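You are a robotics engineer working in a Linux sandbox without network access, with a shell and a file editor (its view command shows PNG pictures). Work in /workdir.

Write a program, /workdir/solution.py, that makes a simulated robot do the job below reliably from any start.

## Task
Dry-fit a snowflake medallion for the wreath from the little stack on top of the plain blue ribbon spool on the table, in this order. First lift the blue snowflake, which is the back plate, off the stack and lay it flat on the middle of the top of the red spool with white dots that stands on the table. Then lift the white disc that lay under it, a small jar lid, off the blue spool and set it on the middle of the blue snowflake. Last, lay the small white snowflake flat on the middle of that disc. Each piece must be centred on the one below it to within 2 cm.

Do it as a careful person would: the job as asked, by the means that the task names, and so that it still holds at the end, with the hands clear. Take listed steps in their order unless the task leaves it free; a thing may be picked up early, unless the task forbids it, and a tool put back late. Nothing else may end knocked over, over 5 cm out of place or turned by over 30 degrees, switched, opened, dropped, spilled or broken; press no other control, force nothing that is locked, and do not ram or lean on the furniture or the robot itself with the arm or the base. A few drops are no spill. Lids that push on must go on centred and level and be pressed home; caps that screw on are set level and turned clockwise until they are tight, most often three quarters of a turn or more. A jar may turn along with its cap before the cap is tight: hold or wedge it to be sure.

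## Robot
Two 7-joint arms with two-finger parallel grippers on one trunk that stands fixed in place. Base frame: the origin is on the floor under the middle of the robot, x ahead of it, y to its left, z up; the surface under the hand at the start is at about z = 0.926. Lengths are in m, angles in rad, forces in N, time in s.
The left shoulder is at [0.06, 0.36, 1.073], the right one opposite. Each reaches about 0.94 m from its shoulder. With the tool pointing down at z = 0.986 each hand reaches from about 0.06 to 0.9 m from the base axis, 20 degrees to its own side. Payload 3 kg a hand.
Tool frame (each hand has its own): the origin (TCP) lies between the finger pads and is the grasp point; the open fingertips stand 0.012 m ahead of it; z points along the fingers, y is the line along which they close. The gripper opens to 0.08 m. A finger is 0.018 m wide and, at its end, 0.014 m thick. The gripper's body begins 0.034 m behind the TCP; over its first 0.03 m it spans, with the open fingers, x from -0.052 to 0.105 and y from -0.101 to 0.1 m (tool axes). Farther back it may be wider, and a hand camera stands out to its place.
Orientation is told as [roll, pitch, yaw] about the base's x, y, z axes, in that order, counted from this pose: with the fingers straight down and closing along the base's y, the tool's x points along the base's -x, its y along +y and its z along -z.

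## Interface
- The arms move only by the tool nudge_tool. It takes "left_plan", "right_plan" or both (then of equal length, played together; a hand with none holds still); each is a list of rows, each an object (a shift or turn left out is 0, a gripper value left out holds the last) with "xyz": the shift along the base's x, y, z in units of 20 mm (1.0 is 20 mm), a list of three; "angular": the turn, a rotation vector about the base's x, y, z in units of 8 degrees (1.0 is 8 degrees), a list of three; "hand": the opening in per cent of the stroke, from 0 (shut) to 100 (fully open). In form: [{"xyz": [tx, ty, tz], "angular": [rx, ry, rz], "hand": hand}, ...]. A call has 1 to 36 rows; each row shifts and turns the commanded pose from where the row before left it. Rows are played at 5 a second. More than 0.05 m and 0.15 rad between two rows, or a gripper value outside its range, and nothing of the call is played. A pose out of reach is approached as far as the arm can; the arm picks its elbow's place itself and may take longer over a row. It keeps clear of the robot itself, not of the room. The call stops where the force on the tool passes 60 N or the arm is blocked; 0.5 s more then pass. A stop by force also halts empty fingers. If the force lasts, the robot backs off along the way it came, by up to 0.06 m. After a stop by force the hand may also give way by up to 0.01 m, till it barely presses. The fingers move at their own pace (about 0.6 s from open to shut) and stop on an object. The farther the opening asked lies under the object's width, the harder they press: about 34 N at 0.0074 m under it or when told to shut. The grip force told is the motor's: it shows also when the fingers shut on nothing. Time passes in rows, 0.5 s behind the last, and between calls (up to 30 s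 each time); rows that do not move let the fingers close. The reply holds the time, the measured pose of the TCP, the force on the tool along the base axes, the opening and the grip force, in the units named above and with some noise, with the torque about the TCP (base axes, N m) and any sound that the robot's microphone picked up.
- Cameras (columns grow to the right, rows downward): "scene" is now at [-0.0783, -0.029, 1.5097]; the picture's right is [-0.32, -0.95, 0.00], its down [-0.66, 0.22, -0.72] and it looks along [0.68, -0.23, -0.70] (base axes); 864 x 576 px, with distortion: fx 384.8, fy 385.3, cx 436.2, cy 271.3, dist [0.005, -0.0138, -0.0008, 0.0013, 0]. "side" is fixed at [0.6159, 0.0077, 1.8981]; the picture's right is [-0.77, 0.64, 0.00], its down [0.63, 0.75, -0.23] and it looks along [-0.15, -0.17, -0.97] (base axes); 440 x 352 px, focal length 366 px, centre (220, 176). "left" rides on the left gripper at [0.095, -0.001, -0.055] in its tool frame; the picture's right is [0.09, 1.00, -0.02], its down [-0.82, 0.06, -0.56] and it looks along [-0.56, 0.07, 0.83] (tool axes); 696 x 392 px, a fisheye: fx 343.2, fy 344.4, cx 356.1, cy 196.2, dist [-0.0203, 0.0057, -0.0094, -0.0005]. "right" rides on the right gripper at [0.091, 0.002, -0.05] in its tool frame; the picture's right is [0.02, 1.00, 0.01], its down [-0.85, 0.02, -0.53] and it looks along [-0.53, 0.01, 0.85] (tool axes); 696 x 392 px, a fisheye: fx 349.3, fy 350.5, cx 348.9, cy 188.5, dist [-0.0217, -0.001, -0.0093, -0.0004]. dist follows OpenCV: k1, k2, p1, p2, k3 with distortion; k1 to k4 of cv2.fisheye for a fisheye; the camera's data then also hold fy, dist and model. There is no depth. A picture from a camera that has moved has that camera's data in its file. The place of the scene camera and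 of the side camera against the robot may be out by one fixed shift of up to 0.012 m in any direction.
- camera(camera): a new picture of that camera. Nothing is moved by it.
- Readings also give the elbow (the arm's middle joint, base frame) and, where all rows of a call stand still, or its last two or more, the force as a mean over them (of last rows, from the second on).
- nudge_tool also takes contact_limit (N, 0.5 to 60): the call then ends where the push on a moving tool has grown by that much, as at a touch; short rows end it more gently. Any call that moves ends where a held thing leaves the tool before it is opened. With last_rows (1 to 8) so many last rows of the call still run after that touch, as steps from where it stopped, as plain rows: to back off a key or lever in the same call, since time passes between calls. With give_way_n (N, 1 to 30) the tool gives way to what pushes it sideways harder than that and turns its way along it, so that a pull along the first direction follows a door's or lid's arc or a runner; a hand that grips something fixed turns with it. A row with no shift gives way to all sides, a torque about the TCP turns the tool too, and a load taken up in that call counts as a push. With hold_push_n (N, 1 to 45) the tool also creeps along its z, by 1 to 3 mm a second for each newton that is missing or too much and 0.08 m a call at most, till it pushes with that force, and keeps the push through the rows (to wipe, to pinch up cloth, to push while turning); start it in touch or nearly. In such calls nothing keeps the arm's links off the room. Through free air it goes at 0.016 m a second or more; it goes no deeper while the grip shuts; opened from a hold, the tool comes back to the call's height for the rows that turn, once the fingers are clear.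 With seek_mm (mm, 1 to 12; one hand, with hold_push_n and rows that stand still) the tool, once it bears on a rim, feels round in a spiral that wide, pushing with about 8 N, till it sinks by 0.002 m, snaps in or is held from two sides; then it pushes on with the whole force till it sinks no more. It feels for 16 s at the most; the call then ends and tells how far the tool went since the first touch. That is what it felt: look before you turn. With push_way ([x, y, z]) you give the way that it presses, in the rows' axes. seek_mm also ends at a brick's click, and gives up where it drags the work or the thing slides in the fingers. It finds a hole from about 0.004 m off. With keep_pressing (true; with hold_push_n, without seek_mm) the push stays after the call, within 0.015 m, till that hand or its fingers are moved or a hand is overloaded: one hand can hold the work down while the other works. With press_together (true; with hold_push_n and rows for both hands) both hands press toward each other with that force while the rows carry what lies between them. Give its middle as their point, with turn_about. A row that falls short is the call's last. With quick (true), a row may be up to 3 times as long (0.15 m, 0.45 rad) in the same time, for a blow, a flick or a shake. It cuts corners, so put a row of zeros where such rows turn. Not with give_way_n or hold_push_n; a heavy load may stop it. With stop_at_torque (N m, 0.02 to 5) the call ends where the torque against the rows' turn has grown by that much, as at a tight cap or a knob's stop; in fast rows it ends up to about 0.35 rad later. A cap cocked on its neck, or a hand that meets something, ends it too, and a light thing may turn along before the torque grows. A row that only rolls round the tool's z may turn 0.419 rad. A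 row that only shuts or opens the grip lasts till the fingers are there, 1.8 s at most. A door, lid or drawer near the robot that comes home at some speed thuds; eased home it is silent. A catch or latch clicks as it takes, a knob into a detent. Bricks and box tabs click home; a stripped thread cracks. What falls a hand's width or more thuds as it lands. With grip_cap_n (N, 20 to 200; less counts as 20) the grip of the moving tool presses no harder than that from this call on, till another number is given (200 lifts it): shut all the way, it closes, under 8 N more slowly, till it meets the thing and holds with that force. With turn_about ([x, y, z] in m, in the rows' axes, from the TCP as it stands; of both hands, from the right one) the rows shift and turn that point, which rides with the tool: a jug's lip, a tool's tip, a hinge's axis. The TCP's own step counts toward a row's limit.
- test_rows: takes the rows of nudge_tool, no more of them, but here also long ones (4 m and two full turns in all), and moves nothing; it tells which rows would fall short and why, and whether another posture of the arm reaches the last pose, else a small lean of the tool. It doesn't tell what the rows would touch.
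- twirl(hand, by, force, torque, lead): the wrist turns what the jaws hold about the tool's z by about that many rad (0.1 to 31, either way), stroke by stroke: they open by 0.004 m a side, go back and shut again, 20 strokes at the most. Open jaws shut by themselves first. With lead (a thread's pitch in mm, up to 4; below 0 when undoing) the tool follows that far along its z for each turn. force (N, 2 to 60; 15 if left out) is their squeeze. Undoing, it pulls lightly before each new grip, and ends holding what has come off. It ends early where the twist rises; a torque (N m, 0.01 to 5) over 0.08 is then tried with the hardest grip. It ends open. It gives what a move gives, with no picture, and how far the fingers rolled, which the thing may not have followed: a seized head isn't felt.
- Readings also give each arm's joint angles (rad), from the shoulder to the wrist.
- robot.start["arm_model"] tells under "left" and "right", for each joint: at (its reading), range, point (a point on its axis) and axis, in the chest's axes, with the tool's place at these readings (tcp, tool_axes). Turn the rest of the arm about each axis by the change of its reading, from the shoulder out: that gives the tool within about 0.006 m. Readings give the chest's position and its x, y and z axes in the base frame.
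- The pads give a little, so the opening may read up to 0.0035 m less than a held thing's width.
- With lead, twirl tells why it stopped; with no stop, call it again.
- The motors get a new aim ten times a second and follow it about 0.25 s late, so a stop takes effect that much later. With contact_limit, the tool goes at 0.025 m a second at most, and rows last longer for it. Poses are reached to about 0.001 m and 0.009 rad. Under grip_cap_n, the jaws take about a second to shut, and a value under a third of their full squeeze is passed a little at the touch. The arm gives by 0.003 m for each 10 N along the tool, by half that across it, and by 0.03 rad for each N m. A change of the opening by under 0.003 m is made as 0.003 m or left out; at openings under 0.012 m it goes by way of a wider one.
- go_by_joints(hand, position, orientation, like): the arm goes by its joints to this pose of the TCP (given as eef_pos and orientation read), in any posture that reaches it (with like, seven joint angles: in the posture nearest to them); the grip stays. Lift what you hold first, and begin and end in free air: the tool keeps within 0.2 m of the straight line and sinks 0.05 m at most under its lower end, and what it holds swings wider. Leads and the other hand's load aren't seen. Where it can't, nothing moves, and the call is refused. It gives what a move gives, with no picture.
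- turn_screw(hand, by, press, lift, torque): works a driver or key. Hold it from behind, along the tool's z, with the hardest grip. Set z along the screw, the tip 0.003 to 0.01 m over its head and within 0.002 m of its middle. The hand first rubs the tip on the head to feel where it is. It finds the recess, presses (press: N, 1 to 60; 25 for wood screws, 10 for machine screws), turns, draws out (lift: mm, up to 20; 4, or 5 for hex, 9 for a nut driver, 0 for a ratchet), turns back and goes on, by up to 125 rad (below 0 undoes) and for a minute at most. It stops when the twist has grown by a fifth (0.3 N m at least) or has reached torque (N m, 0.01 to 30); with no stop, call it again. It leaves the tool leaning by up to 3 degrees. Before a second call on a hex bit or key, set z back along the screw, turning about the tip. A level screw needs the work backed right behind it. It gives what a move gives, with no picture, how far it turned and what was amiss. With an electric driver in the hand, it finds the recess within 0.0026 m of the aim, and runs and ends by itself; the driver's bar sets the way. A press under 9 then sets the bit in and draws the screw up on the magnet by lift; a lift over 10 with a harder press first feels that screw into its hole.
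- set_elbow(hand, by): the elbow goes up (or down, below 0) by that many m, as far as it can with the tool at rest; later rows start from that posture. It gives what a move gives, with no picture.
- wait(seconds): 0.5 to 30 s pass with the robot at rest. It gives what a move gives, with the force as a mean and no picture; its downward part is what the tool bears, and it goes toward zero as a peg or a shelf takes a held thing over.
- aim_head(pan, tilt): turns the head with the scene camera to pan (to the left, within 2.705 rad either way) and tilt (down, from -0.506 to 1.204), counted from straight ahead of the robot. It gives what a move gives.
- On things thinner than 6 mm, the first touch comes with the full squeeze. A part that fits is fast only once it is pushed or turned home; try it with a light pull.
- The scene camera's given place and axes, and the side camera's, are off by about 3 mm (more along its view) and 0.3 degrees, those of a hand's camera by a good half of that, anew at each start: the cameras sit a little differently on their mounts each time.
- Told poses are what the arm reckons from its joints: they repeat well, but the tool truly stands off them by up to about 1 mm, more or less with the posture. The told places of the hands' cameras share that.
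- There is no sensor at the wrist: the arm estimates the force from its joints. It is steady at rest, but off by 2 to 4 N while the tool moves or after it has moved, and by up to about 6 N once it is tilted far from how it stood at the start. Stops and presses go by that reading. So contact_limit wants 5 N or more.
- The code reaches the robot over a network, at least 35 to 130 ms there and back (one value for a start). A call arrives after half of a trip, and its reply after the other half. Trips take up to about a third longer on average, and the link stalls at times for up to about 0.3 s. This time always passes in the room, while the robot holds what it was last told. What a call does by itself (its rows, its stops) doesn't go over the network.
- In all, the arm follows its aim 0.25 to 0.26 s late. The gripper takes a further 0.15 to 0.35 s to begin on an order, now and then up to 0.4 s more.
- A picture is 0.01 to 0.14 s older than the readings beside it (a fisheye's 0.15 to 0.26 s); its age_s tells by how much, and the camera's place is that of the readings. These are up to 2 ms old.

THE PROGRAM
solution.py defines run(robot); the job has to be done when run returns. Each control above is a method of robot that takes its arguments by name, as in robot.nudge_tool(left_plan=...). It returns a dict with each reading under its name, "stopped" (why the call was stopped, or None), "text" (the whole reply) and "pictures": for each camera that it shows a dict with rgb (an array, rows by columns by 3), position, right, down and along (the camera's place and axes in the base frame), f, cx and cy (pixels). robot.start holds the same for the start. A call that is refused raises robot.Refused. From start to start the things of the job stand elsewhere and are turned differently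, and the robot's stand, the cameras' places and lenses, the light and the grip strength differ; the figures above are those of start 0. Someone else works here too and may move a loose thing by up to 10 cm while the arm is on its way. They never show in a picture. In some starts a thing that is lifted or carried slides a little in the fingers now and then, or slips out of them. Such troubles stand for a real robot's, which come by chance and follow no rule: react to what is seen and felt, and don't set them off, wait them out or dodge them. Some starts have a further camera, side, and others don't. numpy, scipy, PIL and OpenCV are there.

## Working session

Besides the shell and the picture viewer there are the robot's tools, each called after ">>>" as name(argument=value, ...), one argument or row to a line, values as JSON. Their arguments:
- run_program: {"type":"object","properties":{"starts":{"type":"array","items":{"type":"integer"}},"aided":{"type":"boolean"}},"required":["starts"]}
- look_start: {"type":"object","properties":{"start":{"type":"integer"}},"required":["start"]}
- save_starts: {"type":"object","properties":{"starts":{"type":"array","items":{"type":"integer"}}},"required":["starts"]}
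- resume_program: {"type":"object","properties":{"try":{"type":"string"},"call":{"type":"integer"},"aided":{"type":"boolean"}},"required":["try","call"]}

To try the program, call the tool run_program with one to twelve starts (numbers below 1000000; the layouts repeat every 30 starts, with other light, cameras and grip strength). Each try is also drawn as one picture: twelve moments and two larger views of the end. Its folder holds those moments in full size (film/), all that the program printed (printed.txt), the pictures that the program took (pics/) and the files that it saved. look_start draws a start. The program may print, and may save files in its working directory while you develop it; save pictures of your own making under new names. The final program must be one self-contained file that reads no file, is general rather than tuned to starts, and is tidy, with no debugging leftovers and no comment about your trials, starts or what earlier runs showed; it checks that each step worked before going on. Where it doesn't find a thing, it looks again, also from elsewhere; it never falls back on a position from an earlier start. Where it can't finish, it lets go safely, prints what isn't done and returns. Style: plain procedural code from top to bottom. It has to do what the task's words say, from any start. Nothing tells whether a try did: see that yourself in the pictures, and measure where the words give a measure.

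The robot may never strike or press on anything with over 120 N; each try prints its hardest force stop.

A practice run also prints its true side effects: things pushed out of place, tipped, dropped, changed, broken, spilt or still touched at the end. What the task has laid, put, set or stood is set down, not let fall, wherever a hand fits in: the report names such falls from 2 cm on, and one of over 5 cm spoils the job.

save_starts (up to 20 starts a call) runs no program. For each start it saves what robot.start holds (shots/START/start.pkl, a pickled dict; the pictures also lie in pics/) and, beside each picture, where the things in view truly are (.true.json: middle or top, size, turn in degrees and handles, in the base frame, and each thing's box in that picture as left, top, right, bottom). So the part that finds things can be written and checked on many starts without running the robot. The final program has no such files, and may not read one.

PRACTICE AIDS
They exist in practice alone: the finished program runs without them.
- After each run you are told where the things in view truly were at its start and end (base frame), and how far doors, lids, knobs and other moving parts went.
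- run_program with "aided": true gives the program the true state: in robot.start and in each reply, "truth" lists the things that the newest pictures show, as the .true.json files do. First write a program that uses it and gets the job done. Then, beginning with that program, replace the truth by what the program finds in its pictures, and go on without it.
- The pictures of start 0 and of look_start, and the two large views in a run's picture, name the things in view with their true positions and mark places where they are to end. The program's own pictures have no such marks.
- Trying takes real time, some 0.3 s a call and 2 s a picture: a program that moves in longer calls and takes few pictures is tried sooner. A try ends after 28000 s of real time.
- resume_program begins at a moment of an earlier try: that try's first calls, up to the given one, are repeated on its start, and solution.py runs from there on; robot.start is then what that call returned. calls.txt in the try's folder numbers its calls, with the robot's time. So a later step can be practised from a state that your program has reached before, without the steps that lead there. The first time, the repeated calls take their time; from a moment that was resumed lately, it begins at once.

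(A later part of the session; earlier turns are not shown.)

```bash
cd /workdir && for r in 030_start7 031_start14; do head -1 runs/$r/log.txt; grep -c "^up" runs/$r/log.txt; awk '/^up/ && ($5>2.5 || /RIDES/) || /lost|STOP/' runs/$r/log.txt; done
```

```text
{'name': 'white jar lid', 'centre': [0.63, 0.038, 0.99], 'size': [0.05, 0.05, 0.013], 'yaw': -92.0, 'tilt': 0, 'foot_top_z': [0.984, 0.996]}
48
up 0 -0.1 moved 3.6  RIDES end [2.0, -3.0, -3.0] spool [0.0, 0.0, 0.0]
up 3 3.2 moved 4.2  end [3.0, -3.0, -3.0] spool [0.0, 0.0, 0.0]
up 3 3.7 moved 4.2  RIDES end [-2.0, 2.0, -3.0] spool [0.0, 0.0, 0.0]
up 3 3.2 moved 4.2  RIDES end [-3.0, 2.0, -3.0] spool [0.0, 0.0, 0.0]
up 0 0.3 moved 3.6  RIDES RIDES end [2.0, -1.0, -3.0] spool [0.0, 0.0, 0.0]
up 3 3.1 moved 4.1  RIDES end [1.0, -4.0, -2.0] spool [0.0, 0.0, 0.0]
up 3 3.3 moved 4.5  RIDES end [-2.0, 3.0, -3.0] spool [0.0, 0.0, 0.0]
up 0 -0.3 moved 4.1  RIDES RIDES end [2.0, -4.0, -3.0] spool [0.0, 0.0, 0.0]
up 3 2.9 moved 3.6  end [-2.0, 3.0, -3.0] spool [0.0, 0.0, 0.0]
up 0 -0.2 moved 3.6  RIDES RIDES end [-3.0, 3.0, -3.0] spool [0.0, 0.0, 0.0]
up 3 3.3 moved 4.1  RIDES end [0.0, -4.0, -3.0] spool [0.0, 0.0, 0.0]
up 3 2.8 moved 3.2  end [-1.0, 3.0, -3.0] spool [0.0, 0.0, 0.0]
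up 0 -0.2 moved 4.5  RIDES RIDES end [1.0, -3.0, -3.0] spool [0.0, 0.0, 0.0]
up 3 3.0 moved 4.1  RIDES end [1.0, -4.0, -3.0] spool [0.0, 0.0, 0.0]
{'name': 'white jar lid', 'centre': [0.719, 0.11, 0.908], 'size': [0.046, 0.046, 0.012], 'yaw': -91.0, 'tilt': 0, 'foot_top_z': [0.903, 0.914]}
48
up 1.5 1.3 moved 4.5  end [2.0, 4.0, -3.0] spool [0.0, 0.0, 0.0]
```

```bash
cd /workdir && cat build.sh && wc -l p1_vision.py p2_motion.py p3_job.py dbg.py && cat p1_vision.py
```

```text
cd /workdir; cat p1_vision.py p2_motion.py p3_job.py > core.py; cp core.py solution.py; [ "$1" = final ] || cat dbg.py >> solution.py; python3 -c "import core"
  348 p1_vision.py
  234 p2_motion.py
  571 p3_job.py
   68 dbg.py
 1221 total
"""Stack the blue snowflake, the jar lid and the white snowflake on the red dotted spool.

Both hand cameras first sweep over the table. That gives a height map of what stands in the
way and the places of the spools. Each piece is then measured from close by, gripped, set
down by touch and measured again where it lies.

A hand pose is [x, y, z, yaw, lean]: the TCP, the turn about the vertical, and the lean about
the line along which the fingers close (above zero it lifts the hand's camera).
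"""
import itertools

import cv2
import numpy as np
from scipy import fft, ndimage, optimize
from scipy.spatial.transform import Rotation

SIDE = {"left": 1, "right": -1}
UP = np.array([0.0, 0.0, 1.0])
AREA_LOW, AREA_HIGH = np.array([0.2, -0.7]), np.array([1.0, 0.7])
CELL = 0.01

STROKE, TIP, GRIP_FORCE = 0.08, 0.012, 35
UPPER_ARM, FOREARM, FOREARM_CRANK, WRIST_OFFSET, HAND_LENGTH = 0.3266, 0.3928, 0.2116, 0.088, 0.207
# Balls that cover the hand and its load (tool x, y, z, radius) and the arm (back from the wrist, inward, radius).
HAND_BALLS = np.array(
    [(0, y, z, r) for y in (-0.047, 0.047) for z, r in ((0.001, 0.012), (-0.02, 0.017))]
    + [(0, y, z, r) for y in (-0.08, -0.04, 0, 0.04, 0.08) for z, r in ((-0.056, 0.027), (-0.092, 0.034))]
    + [(-0.036, 0, -0.062, 0.019), (0.093, 0, -0.069, 0.022), (0.06, 0, -0.087, 0.018),
       (0, 0, -0.14, 0.07), (0, 0, -0.18, 0.055), (0, 0, -0.22, 0.06)])
LOAD_BALLS = np.array([(x, y, 0.008, 0.016) for x in (-0.022, 0, 0.022) for y in (-0.02, 0.02)])
ARM_BALLS = np.array([(0, 0, 0.06), (0, 0.07, 0.055), (0.07, 0.09, 0.045), (0.14, 0.065, 0.05),
                      (0.21, 0.015, 0.062), (0.29, 0, 0.062), (0.37, 0, 0.065)])
# Points of the hand's underside in tool axes: fingers, body, the spur opposite the camera, and the wrist.
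UNDERSIDE = np.array(
    [(x, y * side, z) for x in (-0.009, 0.009) for y in (0.03, 0.04, 0.054) for side in (-1, 1) for z in (TIP, -0.01)]
    + [(x, y, -0.025) for x in (-0.011, 0.011) for y in (-0.066, 0.066)]
    + [(x * side, y, z) for x, z in ((0.017, -0.034), (0.02, -0.04), (0.021, -0.055), (0.024, -0.07))
       for side in (-1, 1) for y in np.linspace(-0.102, 0.102, 15)]
    + [(x, y, -0.045) for x in np.linspace(-0.02, -0.052, 9) for y in (-0.016, 0, 0.016)]
    + [(-0.054, y, z) for y in (-0.016, 0.016) for z in (-0.06, -0.075, -0.09)]
    + [(r * np.cos(a), r * np.sin(a), z) for r, z in ((0.056, -0.1), (0.063, -0.115), (0.07, -0.13))
       for a in np.arange(16) * np.pi / 8])

SHAPE = {"red spool": "spool", "blue spool": "spool",
         "blue snowflake": "flake", "lid": "lid", "white snowflake": "flake"}
SPOOLS = ["red spool", "blue spool"]
PIECES = ["blue snowflake", "lid", "white snowflake"]
RADII = {"spool": (0.044, 0.058), "lid": (0.0205, 0.0275), "flake": (0.030, 0.039)}
THICKNESS = {"lid": 0.51, "flake": 0.12}  # as a share of the radius
STACK_HEIGHT, RELEASE_GAP = 0.025, 0.004
GOOD_FIT = {"spool": 0.5, "lid": 0.55, "flake": 0.33}
FAINT_FIT = 0.3
CENTRED, BARELY_CENTRED = 0.010, 0.016
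NEAR, FAR = 0.18, 0.32  # viewing distances for measuring and for searching
LEANS = np.arange(-6, 7) * 0.1


class Stuck(Exception):
    """A step can't be carried out as planned."""


def unit(v):
    return v / np.linalg.norm(v, axis=-1, keepdims=True)


def grid(*values):
    return np.array(list(itertools.product(*values)), float)


def apart(a, b):
    """Level distance between points."""
    return np.linalg.norm(np.asarray(a)[..., :2] - np.asarray(b)[..., :2], axis=-1)


def wrap(angle, period=2 * np.pi):
    return (angle + period / 2) % period - period / 2


# ---------------------------------------------------------------- pictures

def lens(view, x, y, z):
    """Pixels of points given in the axes of a hand's fisheye camera."""
    k = view["dist"]
    r = np.hypot(x, y) + 1e-12
    t = np.minimum(np.arctan2(r, z), 1.3)
    t2 = t * t
    scale = t * (1 + t2 * (k[0] + t2 * (k[1] + t2 * (k[2] + t2 * k[3])))) / r
    return np.stack([view["f"] * x * scale + view["cx"], view["fy"] * y * scale + view["cy"]], -1)


def project(view, points):
    p = np.asarray(points, float) - view["position"]
    return lens(view, p @ view["right"], p @ view["down"], p @ view["along"])


def free_pixels(view, tcp, axes, opening):
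    """Mask of the pixels that show neither a finger nor the rim of the lens."""
    rows, cols = view["rgb"].shape[:2]
    mask = np.zeros((rows, cols), np.uint8)
    cv2.circle(mask, (int(view["cx"]), int(view["cy"])), int(0.47 * cols), 1, -1)
    mask[:2], mask[-2:] = 0, 0
    for sign in (-1, 1):
        finger = np.vstack([grid((-0.011, 0.011), (-0.002, 0.016), (0.014,)),
                            grid((-0.013, 0.013), (-0.002, 0.030), (-0.02, -0.036))])
        finger[:, 1] = sign * (finger[:, 1] + opening / 2)
        corners = project(view, tcp + finger @ axes).astype(np.int32)
        cv2.fillConvexPoly(mask, cv2.convexHull(corners), 0)
    return mask


def sample(view, points):
    """Colours at a 2-D array of points, and which of them the picture shows."""
    pixels = project(view, points).astype(np.float32)
    rgb = cv2.remap(view["rgb"].astype(np.float32), pixels, None, cv2.INTER_LINEAR,
                    borderMode=cv2.BORDER_REPLICATE)
    return rgb, cv2.remap(view["free"], pixels, None, cv2.INTER_NEAREST) > 0


def level_grid(low, high, z, step):
    x, y = np.meshgrid(np.arange(low[0], high[0], step), np.arange(low[1], high[1], step), indexing="ij")
    return np.stack([x, y, np.full_like(x, z)], -1)


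# ---------------------------------------------------------------- heights by stereo

def stereo_points(a, b):
    """Points in space from two pictures taken side by side."""
    focal, rows, cols = 260.0, 640, 600
    base = b["position"] - a["position"]
    ex = unit(base)
    ez = unit(ex * ex[2] - UP)
    v, u = np.mgrid[:rows, :cols]
    rays = (u[..., None] - 0.58 * cols) * ex + (v[..., None] - rows / 2) * np.cross(ez, ex) + focal * ez
    images, seen = [], []
    for view in (a, b):
        rgb, ok = sample(view, view["position"] + rays)
        rgb = cv2.GaussianBlur(16 * np.sqrt(rgb), (0, 0), 0.8)
        images.append((rgb * ok[..., None]).astype(np.uint8))
        seen.append(ndimage.minimum_filter(ok, 11))
    matcher = cv2.StereoSGBM_create(16, 112, 7, P1=600, P2=3000, disp12MaxDiff=1, preFilterCap=31,
                                    uniquenessRatio=15, speckleWindowSize=60, speckleRange=1)
    shift = matcher.compute(*images) / 16.0
    across = np.abs(cv2.Sobel(images[0], cv2.CV_32F, 1, 0)).max(-1) / 8
    along = np.abs(cv2.Sobel(images[0], cv2.CV_32F, 0, 1)).max(-1) / 8
    detailed = (across > 2.0) & (cv2.blur(across, (5, 5)) > 0.4 * cv2.blur(along, (5, 5)))
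    partner = np.clip(u - shift, 0, cols - 1).astype(int)
    good = (shift > 16) & seen[0] & seen[1][v, partner] & detailed
    return a["position"] + rays[good] * (np.linalg.norm(base) / shift[good])[:, None]


def table_level(clouds):
    """The height at which most of the points over the work area lie."""
    points = np.vstack(clouds)
    z = points[((points[:, :2] > AREA_LOW + 0.15) & (points[:, :2] < AREA_HIGH - 0.15)).all(1), 2]
    counts, edges = np.histogram(z, np.arange(0.6, 1.2, 0.002))
    peak = edges[np.argmax(ndimage.uniform_filter1d(counts, 5))]
    return float(np.median(z[np.abs(z - peak) < 0.012]))


def height_map(clouds, table, spools):
    """Height over the table of all but the spools, as far as several stereo pairs agree on it."""
    shape = (*np.round((AREA_HIGH - AREA_LOW) / CELL).astype(int), 34)
    span = [*zip(AREA_LOW, AREA_HIGH), (table, table + shape[2] * CELL)]
    filled, votes = np.zeros(shape, bool), np.zeros(shape, int)
    for cloud in clouds:
        keep = cloud[:, 2] > table + 0.03
        for spool in spools:
            keep &= apart(cloud, spool["at"]) > spool["radius"] + 0.025
        hit = np.histogramdd(cloud[keep], shape, span)[0] >= 3
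        filled |= hit
        votes += ndimage.maximum_filter(hit, 3)
    filled &= votes >= 2
    labels, count = ndimage.label(ndimage.maximum_filter(filled, (3, 3, 5)))
    sizes = ndimage.sum(filled, labels, np.arange(count + 1))
    support = ndimage.maximum(votes * filled, labels, np.arange(count + 1))
    filled &= ((sizes >= 6) & (support >= 3) | (sizes >= 40))[labels]
    heights = ndimage.grey_closing((filled * (np.arange(shape[2]) + 1) * CELL).max(-1), 5)
    # Plain sloping sides give no stereo points, so whatever is tall gets a wide foot.
    labels, count = ndimage.label(heights > 0.095, np.ones((3, 3)))
    cells = np.stack(np.indices(heights.shape), -1)
    for middle in ndimage.center_of_mass(heights, labels, np.arange(count) + 1):
        heights = np.maximum(heights, 0.11 - 1.3 * CELL * apart(cells, middle))
    return heights


# ---------------------------------------------------------------- finding things by their outlines

def outline(shape):
    """Points and normals, as complex numbers, of the top edge of a thing of radius one."""
    if shape != "flake":
        ring = np.exp(2j * np.pi * np.arange(180) / 180)
        return ring, ring
    twig = np.exp(1j * np.radians(50))
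    edges = [(0.15 + 0.075j, 0.51 + 0.075j, 1j), (0.72 + 0.075j, 1 + 0.075j, 1j), (1, 1 + 0.07j, 1),
             (0.55 + twig * (0.08 + 0.06j), 0.55 + twig * (0.32 + 0.06j), 1j * twig),
             (0.55 + twig * (0.18 - 0.06j), 0.55 + twig * (0.32 - 0.06j), 1j * twig),
             (0.55 + twig * (0.32 - 0.05j), 0.55 + twig * (0.32 + 0.05j), twig)]
    half = np.array([(a + (b - a) * t / abs(b - a), normal)
                     for a, b, normal in edges for t in np.arange(0.015, abs(b - a), 0.03)])
    arm = np.vstack([half, half.conj()])
    whole = np.vstack([arm * np.exp(1j * np.pi / 3 * k) for k in range(6)])
    return whole[:, 0], whole[:, 1]


def behind_spools(eye, points, spools):
    """Which of the points a spool hides from the eye."""
    hidden = np.zeros(np.broadcast(eye[..., 0], points[..., 0]).shape, bool)
    for spool in spools:
        rise = spool["at"][2] - points[..., 2]
        way = (eye - points)[..., :2] * (rise / (eye - points)[..., 2])[..., None]
        to_axis = spool["at"][:2] - points[..., :2]
        t = np.clip((to_axis * way).sum(-1) / ((way * way).sum(-1) + 1e-12), 0, 1)
        hidden |= (rise > 0.02) & (apart(to_axis, way * t[..., None]) < spool["radius"] + 0.001)
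    return hidden


def edge_field(view, points, spools):
    """Edges of the picture laid on a level grid, and where the picture shows the grid.

    An edge is a complex number with twice the angle of its normal, so that it counts the same
    from dark to light and from light to dark. Its size nears one where it stands out of the grain.
    """
    rgb, seen = sample(view, points)
    seen &= ~behind_spools(view["position"], points, spools)
    if not seen.any():
        return np.zeros(seen.shape, np.complex64), seen
    step = points[1, 0, 0] - points[0, 0, 0]
    pixel = (view["position"][2] - points[0, 0, 2]) / view["f"]
    light = cv2.GaussianBlur(np.sqrt(rgb + 10), (0, 0), max(0.6, 0.8 * pixel / step))
    slope = (cv2.Scharr(light, cv2.CV_32F, 0, 1) + 1j * cv2.Scharr(light, cv2.CV_32F, 1, 0)) / 32
    power = (slope.real ** 2 + slope.imag ** 2).sum(-1)
    grain = 8 * np.percentile(power[seen], 30) + (0.05 * step / pixel) ** 2
    return ((slope ** 2).sum(-1) / (power + grain) * seen).astype(np.complex64), seen


def search(views, shape, low, high, levels, radii, step, spools=(), count=1):
    """The places between the corners low and high at which the outline fits best, count a level."""
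    border = max(radii) + 2 * step
    low, high = np.asarray(low)[:2] - border, np.asarray(high)[:2] + border
    places = level_grid(low, high, 0, step)[..., :2]
    size = places.shape[:2]
    padded = [fft.next_fast_len(n) for n in size]
    spectra = []
    for z in levels:
        fields, seen = zip(*(edge_field(view, level_grid(low, high, z, step), spools) for view in views))
        shown = np.maximum(sum(seen), min(len(views), 1.5)).astype(np.float32)
        spectra.append(fft.fft2(sum(fields) / shown, padded))
    spectra = np.array(spectra)
    points, normals = outline(shape)
    forms = grid(radii, np.radians(np.arange(0, 60, 4)) if shape == "flake" else [0])
    best, form = np.full((len(levels), *size), -1.0, np.float32), np.zeros((len(levels), *size), int)
    for index, (radius, yaw) in enumerate(forms):
        cells = points * np.exp(1j * yaw) * radius / step
        pattern = np.zeros(padded, np.complex64)
        np.add.at(pattern, (np.rint(cells.real).astype(int), np.rint(cells.imag).astype(int)),
                  (normals * np.exp(1j * yaw)) ** 2 / len(points))
        score = fft.ifft2(spectra * fft.fft2(pattern).conj()).real[:, :size[0], :size[1]]
        form[score > best] = index
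        best = np.maximum(best, score)
    best[:, ((places < low + border) | (places > high - border)).any(-1)] = -1
    found = []
    for z, scores, indices in zip(levels, best, form):
        for _ in range(count):
            cell = np.unravel_index(np.argmax(scores), size)
            radius, yaw = forms[indices[cell]]
            found.append({"shape": shape, "at": np.array([*places[cell], z]), "radius": radius, "yaw": yaw,
                          "slope": np.zeros(2), "score": float(scores[cell])})
            scores[apart(places, places[cell]) < radius] = -1
    return sorted(found, key=lambda thing: -thing["score"])


def on_top(thing, points):
    """Points in space for points of a thing's top face, given as in outline."""
    flat = points * thing["radius"] * np.exp(1j * thing["yaw"])
    tip = Rotation.from_rotvec([thing["slope"][1], -thing["slope"][0], 0]).as_matrix()
    return thing["at"] + np.stack([flat.real, flat.imag], -1) @ tip[:, :2].T


def refine(views, thing, spools, free):
    """Fit an outline closely. free names what may change: x, y, z, radius, yaw (w), slopes (a, b).

    The result tells how many of the pictures show the outline, and its score in the worst of them.
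    """
    step, reach = 0.0007, thing["radius"] + 0.02
    plane = level_grid(thing["at"] - reach, thing["at"] + reach, thing["at"][2], step)
    fields = [(view["position"], *edge_field(view, plane, spools)) for view in views]
    points, normals = outline(thing["shape"])
    scales = dict(x=0.001, y=0.001, z=0.002, r=0.0007, w=0.03, a=0.1, b=0.1)
    names = [name for name in free if name != "w" or thing["shape"] == "flake"]

    def changed(values):
        d = dict.fromkeys(scales, 0.0) | {name: value * scales[name] for name, value in zip(names, values)}
        return thing | {"at": thing["at"] + [d["x"], d["y"], d["z"]], "radius": thing["radius"] + d["r"],
                        "yaw": thing["yaw"] + d["w"], "slope": thing["slope"] + [d["a"], d["b"]]}

    def agreement(trial):
        edge = on_top(trial, points)
        expected = (normals * np.exp(1j * trial["yaw"])).conj() ** 2
        for eye, field, seen in fields:
            laid = eye + (edge - eye) * ((plane[0, 0, 2] - eye[2]) / (edge[:, 2] - eye[2]))[:, None]
            cells = ((laid - plane[0, 0])[:, :2] / step).T
            yield ((ndimage.map_coordinates(field, cells, order=1) * expected).real.mean(),
                   ndimage.map_coordinates(seen, cells, order=0).mean())

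    values = np.zeros(len(names))
    for _ in range(2):
        simplex = np.vstack([values, values + np.eye(len(names))])
        values = optimize.minimize(lambda v: -sum(fit for fit, _ in agreement(changed(v))), values,
                                   method="Nelder-Mead",
                                   options={"initial_simplex": simplex, "xatol": 0.05, "fatol": 1e-3}).x
    fitted = changed(values)
    scores = [fit / shown for fit, shown in agreement(fitted) if shown > 0.4]
    return fitted | {"score": min(scores, default=0.0), "shown_by": len(scores)}


def colours(view, points, spools=()):
    """The colours of those points that the picture shows."""
    rgb, seen = sample(view, points[None])
    return rgb[0][seen[0] & ~behind_spools(view["position"], points, spools)] + 4


def looks_like(views, thing, name, spools):
    """Whether the colours inside an outline are those of the named thing."""
    votes = []
    for view in views:
        if thing["shape"] == "spool":
            rim = on_top(thing, 0.95 * outline("spool")[0][::3])
            rim = rim[(unit(view["position"] - rim) * unit(rim - thing["at"])).sum(-1) > 0.12]
            points = np.vstack([rim - UP * thing["radius"] * depth for depth in (0.5, 0.7, 0.9, 1.1)])
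        else:
            rays = np.exp(1j * np.pi / 3 * np.arange(0, 6, 1 if thing["shape"] == "flake" else 0.25))
            points = on_top(thing, np.outer(rays, np.linspace(0.1, 0.8, 8)).ravel())
        rgb = colours(view, points, () if thing["shape"] == "spool" else spools) if len(points) else []
        if len(rgb) < 20:
            continue
        red, green, blue = np.log(rgb / view["white"]).T
        pale = (np.abs(blue - red) < 0.28) & (np.abs(green - red) < 0.28) & (green > -1.2)
        votes.append({"red spool": (red - green > 0.6) & (red - blue > 0.6),
                      "blue spool": (blue - red > 0.4) & (blue - green > 0.25),
                      "blue snowflake": (blue - red > np.where(rgb[:, 2] > 250, 0.15, 0.28)) & (green - red > 0.12),
                      "lid": pale & (np.abs(green - np.median(green)) < 0.3),
                      "white snowflake": pale}[name].mean())
    if thing["shape"] == "spool":
        return max(votes, default=0) > 0.3
    # Glare can turn the blue snowflake white in one picture.
    if name == "white snowflake" and looks_like(views, thing, "blue snowflake", spools):
        return False
    return max(votes, default=0) > 0.5
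```

```bash
cd /workdir && cat p2_motion.py
```

```text
# ---------------------------------------------------------------- reach and clearance

def tool_axes(poses):
    """The tool's x, y and z axes as rows."""
    c, s, cl, sl = np.cos(poses[..., 3]), np.sin(poses[..., 3]), np.cos(poses[..., 4]), np.sin(poses[..., 4])
    return np.stack([np.stack([-c * cl, -s * cl, sl], -1), np.stack([-s, c, 0 * c], -1),
                     np.stack([-c * sl, -s * sl, -cl], -1)], -2)


def bearing(job, hand, points):
    """The direction in which points lie from a shoulder."""
    way = points[..., :2] - job["shoulder"][hand][:2]
    return np.arctan2(way[..., 1], way[..., 0])


def posture(job, hand, poses):
    """Wrist, forearm direction and inner side of the arm with its elbow up, and its strain.

    The strain is zero in an easy posture and over one in a posture that is out of bounds.
    """
    shoulder, axes = job["shoulder"][hand], tool_axes(poses)
    fingers = axes[:, 2]
    knuckle = poses[:, :3] - HAND_LENGTH * fingers
    forearm = knuckle - shoulder
    for _ in range(3):
        outward = unit(forearm - fingers * (forearm * fingers).sum(-1, keepdims=True))
        wrist = knuckle - WRIST_OFFSET * outward
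        span = np.linalg.norm(wrist - shoulder, axis=-1, keepdims=True)
        line = (wrist - shoulder) / span
        above = unit(UP - line * line[:, 2:])
        foot = np.clip((span ** 2 + UPPER_ARM ** 2 - FOREARM ** 2) / (2 * span), -UPPER_ARM, UPPER_ARM)
        dip = np.arctan2(np.sqrt(UPPER_ARM ** 2 - foot ** 2), span - foot) + FOREARM_CRANK
        forearm = line * np.cos(dip) - above * np.sin(dip)
    rough = poses[:, 3] - bearing(job, hand, poses)
    twist = np.arctan2(-(outward * axes[:, 1]).sum(-1), -(outward * axes[:, 0]).sum(-1))
    twist = SIDE[hand] * (rough + wrap(twist - rough))
    bend = np.arccos((forearm * fingers).sum(-1))
    low, high = job["twist range"][hand]
    strain = np.max([(span[:, 0] - 0.66) / 0.042, (0.28 - span[:, 0]) / 0.055, (0.7 - bend) / 0.4,
                     (bend - 2.4) / 0.4, (twist - high + 0.55) / 0.4, (low + 0.55 - twist) / 0.4, 0 * bend], 0)
    return wrist, forearm, SIDE[hand] * np.cross(line, above), strain


def room(job, points):
    """Distance from points to the nearest thing on the height map."""
    cells = (points - [*AREA_LOW, job["table"]]) / CELL - 0.5
    return ndimage.map_coordinates(job["room"], np.moveaxis(cells, -1, 0), order=1, mode="nearest")


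def clearance(job, hand, poses):
    """For each pose: the gap to the height map, the gap to the table and the stacks, and the strain."""
    wrist, forearm, inner, strain = posture(job, hand, poses)
    balls = np.vstack([HAND_BALLS, LOAD_BALLS]) if job["held"] else HAND_BALLS
    centres = np.concatenate([poses[:, None, :3] + balls[:, :3] @ tool_axes(poses),
                              wrist[:, None] - ARM_BALLS[:, :1] * forearm[:, None]
                              + ARM_BALLS[:, 1:2] * inner[:, None]], 1)
    radii = np.concatenate([balls[:, 3], ARM_BALLS[:, 2]])
    work = centres[..., 2] - job["table"] - 0.01
    for spool in spools_of(job):
        beside = np.maximum(apart(centres, spool["at"]) - spool["radius"], 0)
        over = np.maximum(centres[..., 2] - spool["at"][2] - STACK_HEIGHT, 0)
        work = np.minimum(work, np.hypot(beside, over))
    return (room(job, centres) - radii).min(1), (work - radii).min(1), strain


def discomfort(gap, strain):
    """What a pose costs for being near an obstacle or near the arm's bounds."""
    cost = 4 * np.clip(1 - gap / 0.06, 0, None) ** 2 + 0.5 * strain ** 2
    return np.where((gap < 0.003) | (strain > 1), np.inf, cost)


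def lowest(job, hand, poses, margin):
    """The TCP height at which each pose, let down, meets the table or a spool widened by margin."""
    camera = job["mount"][hand][0] + np.vstack([grid((-0.012, 0.0), (-0.014, 0, 0.014), (0.002,)),
                                                grid((0.016,), (-0.014, 0, 0.014), (-0.007,))])
    points = np.vstack([UNDERSIDE, camera]) @ tool_axes(poses)
    ground = np.full(points.shape[:2], job["floor"])
    for spool in spools_of(job):
        ground[apart(points + poses[:, None, :3], spool["at"]) < spool["radius"] + margin] = spool["at"][2]
    return (ground - points[..., 2]).max(1)


def spools_of(job):
    return [job["things"][name] for name in SPOOLS if name in job["things"]]


# ---------------------------------------------------------------- moving

def pose_of(job, hand):
    at = np.array(job["now"][hand + "_eef_pos"])
    _, lean, yaw = job["now"][hand + "_orientation"]
    rough = bearing(job, hand, at) + SIDE[hand] * job["now"][hand + "_joint angles"][6]
    return np.array([*at, rough + wrap(yaw - rough), lean])


def at_height(poses, z):
    poses = np.array(poses, float)
    poses[..., 2] = z
    return poses


def steps(start, goal, pace):
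    """How many rows it takes from one pose to another."""
    change = goal - start
    return int(np.ceil(max(np.linalg.norm(change[:3]) / pace, np.linalg.norm(change[3:]) / 0.12, 1e-6)))


def between(waypoints, pace):
    """Poses along the waypoints, pace apart at most, without the first."""
    return np.vstack([np.linspace(a, b, steps(a, b, pace) + 1)[1:] for a, b in zip(waypoints, waypoints[1:])])


def command(job, control, **arguments):
    """Call one of the robot's controls and keep its readings. Tells whether it ran to its end."""
    try:
        job["now"] = getattr(job["robot"], control)(**arguments)
    except job["robot"].Refused as refusal:
        raise Stuck("a move was refused: %s" % refusal)
    return not job["now"]["stopped"]


def follow(job, paths, **options):
    """Play the hands' lists of poses and let the arms settle. Tells whether they got to the end."""
    rows = {}
    for hand, poses in paths.items():
        now = job["now"][hand + "_orientation"]
        rolls = np.linspace(now[0], 0, len(poses) + 1)[1:]
        turns = Rotation.from_euler("xyz", np.vstack([now, np.c_[rolls, poses[:, 4], poses[:, 3]]]))
        shifts = np.diff(np.vstack([job["now"][hand + "_eef_pos"], poses[:, :3]]), axis=0) / 0.02
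        turns = (turns[1:] * turns[:-1].inv()).as_rotvec(degrees=True) / 8
        rows[hand] = [{"xyz": s.tolist(), "angular": t.tolist()} for s, t in zip(shifts, turns)] + [{}, {}]
    for first in range(0, len(rows[hand]), 36):
        plans = {hand + "_plan": plan[first:first + 36] for hand, plan in rows.items()}
        if not command(job, "nudge_tool", **plans, **options):
            return False
    return True


def route(job, hand, start, goal):
    """The shortest of many ways to the goal that keeps clear and in reach."""
    ways = [[start, goal]]
    floor = max(start[2], goal[2])
    for z, pull_start, pull_goal in grid(np.arange(floor, max(floor, job["table"] + 0.4) + 0.01, 0.04),
                                         (0, 0.06, 0.15), (0, 0.06, 0.15)):
        raised = at_height([start, goal], z)
        raised[:, :2] += unit(job["shoulder"][hand][:2] - raised[:, :2]) * [[pull_start], [pull_goal]]
        ways.append([start, *raised, goal])
    random = np.random.default_rng(0)
    for _ in range(400):
        detour = np.linspace(start, goal, 4)[1:3] + random.normal(size=(2, 5)) * [0.09, 0.09, 0.07, 0.5, 0.15]
        ways.append([start, *detour, goal])
    ends = clearance(job, hand, np.array([start, goal]))
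    wanted_gap, wanted_work = min(0.04, ends[0].min() - 0.003), min(0.012, ends[1].min() - 0.002)
    strain_limit = max(1.05, ends[2].max() + 0.02)
    best, best_gap = None, min(0.003, wanted_gap)
    for way in sorted(ways, key=lambda way: len(between(way, 0.01)) + 12 * (len(way) > 2)):
        gap, work, strain = clearance(job, hand, between(way, 0.01))
        if work.min() >= wanted_work and strain.max() <= strain_limit and gap.min() > best_gap:
            best, best_gap = way, gap.min()
            if best_gap >= wanted_gap:
                break
    if best is None:
        raise Stuck("no clear way for the %s hand" % hand)
    return best


def check_load(job, hand):
    """Raise if the piece in the hand is gone; it is then looked for under the hand."""
    name = job["held"]
    if name and (job["now"][hand + "_opening"] < 0.0005 or "left the tool" in (job["now"]["stopped"] or "")):
        job["held"] = None
        job["things"][name]["at"] = np.array([*pose_of(job, hand)[:2], job["table"]])
        raise Stuck("the %s slipped out of the fingers" % name)


def travel(job, hand, goal):
    """Go to a pose in free air, after the other hand has made room."""
    if job["hand"] not in (None, hand):
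        park(job)
    job["hand"] = hand
    inner = posture(job, hand, pose_of(job, hand)[None])[2][0]
    if abs(inner @ (job["now"][hand + "_elbow"] - job["shoulder"][hand])) > 0.14:
        command(job, "set_elbow", hand=hand, by=0.2)  # the clearances hold for an elbow that is up
    for _ in range(3):
        way = route(job, hand, pose_of(job, hand), goal)
        arrived = follow(job, {hand: between(way, 0.02 if job["held"] else 0.03)})
        check_load(job, hand)
        if not arrived:
            raise Stuck("the %s hand was stopped on its way: %s" % (hand, job["now"]["stopped"]))
        miss = np.abs(pose_of(job, hand) - goal)
        if miss[:3].max() < 0.005 and miss[3:].max() < 0.04:
            return
    raise Stuck("the %s hand falls short of its goal" % hand)


def parking(job, hand):
    return np.array([0.45, SIDE[hand] * 0.53, job["high"], 0.0, 0.0])


def park(job):
    if job["hand"]:
        travel(job, job["hand"], parking(job, job["hand"]))
        job["hand"] = None


def slide(job, hand, goal, pace=0.01):
    """Go in a straight line."""
    return follow(job, {hand: between([pose_of(job, hand), goal], pace)})


def lower(job, hand, goal, early):
    """Go down to the goal or to a touch, and tell whether there was one.

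    A stop above the height early is tried again with more force, as the force reading wanders.
    """
    for limit in (6, 8, 10):
        start = pose_of(job, hand)
        slow = at_height(goal, np.clip(early + 0.004, goal[2], max(start[2], goal[2])))
        poses = np.vstack([between([start, at_height(goal, start[2]), slow], 0.005), between([slow, goal], 0.0015)])
        touched = not follow(job, {hand: poses}, contact_limit=limit)
        check_load(job, hand)
        z = pose_of(job, hand)[2]
        if not touched or z < early or (limit > 6 and z > start[2] - 0.001):
            break
    return touched


def set_opening(job, hand, width, then=None):
    """Move the fingers, slowly if they close: fast ones can ride up on a thin edge. Tells whether they went on."""
    widths = [*np.arange(job["now"][hand + "_opening"] - 0.0032, width, -0.0032), width]
    rows = [{"hand": float(min(100 * w / STROKE, 100))} for w in widths + [width if then is None else then] * 3]
    return command(job, "nudge_tool", **{hand + "_plan": rows}, grip_cap_n=GRIP_FORCE)
```

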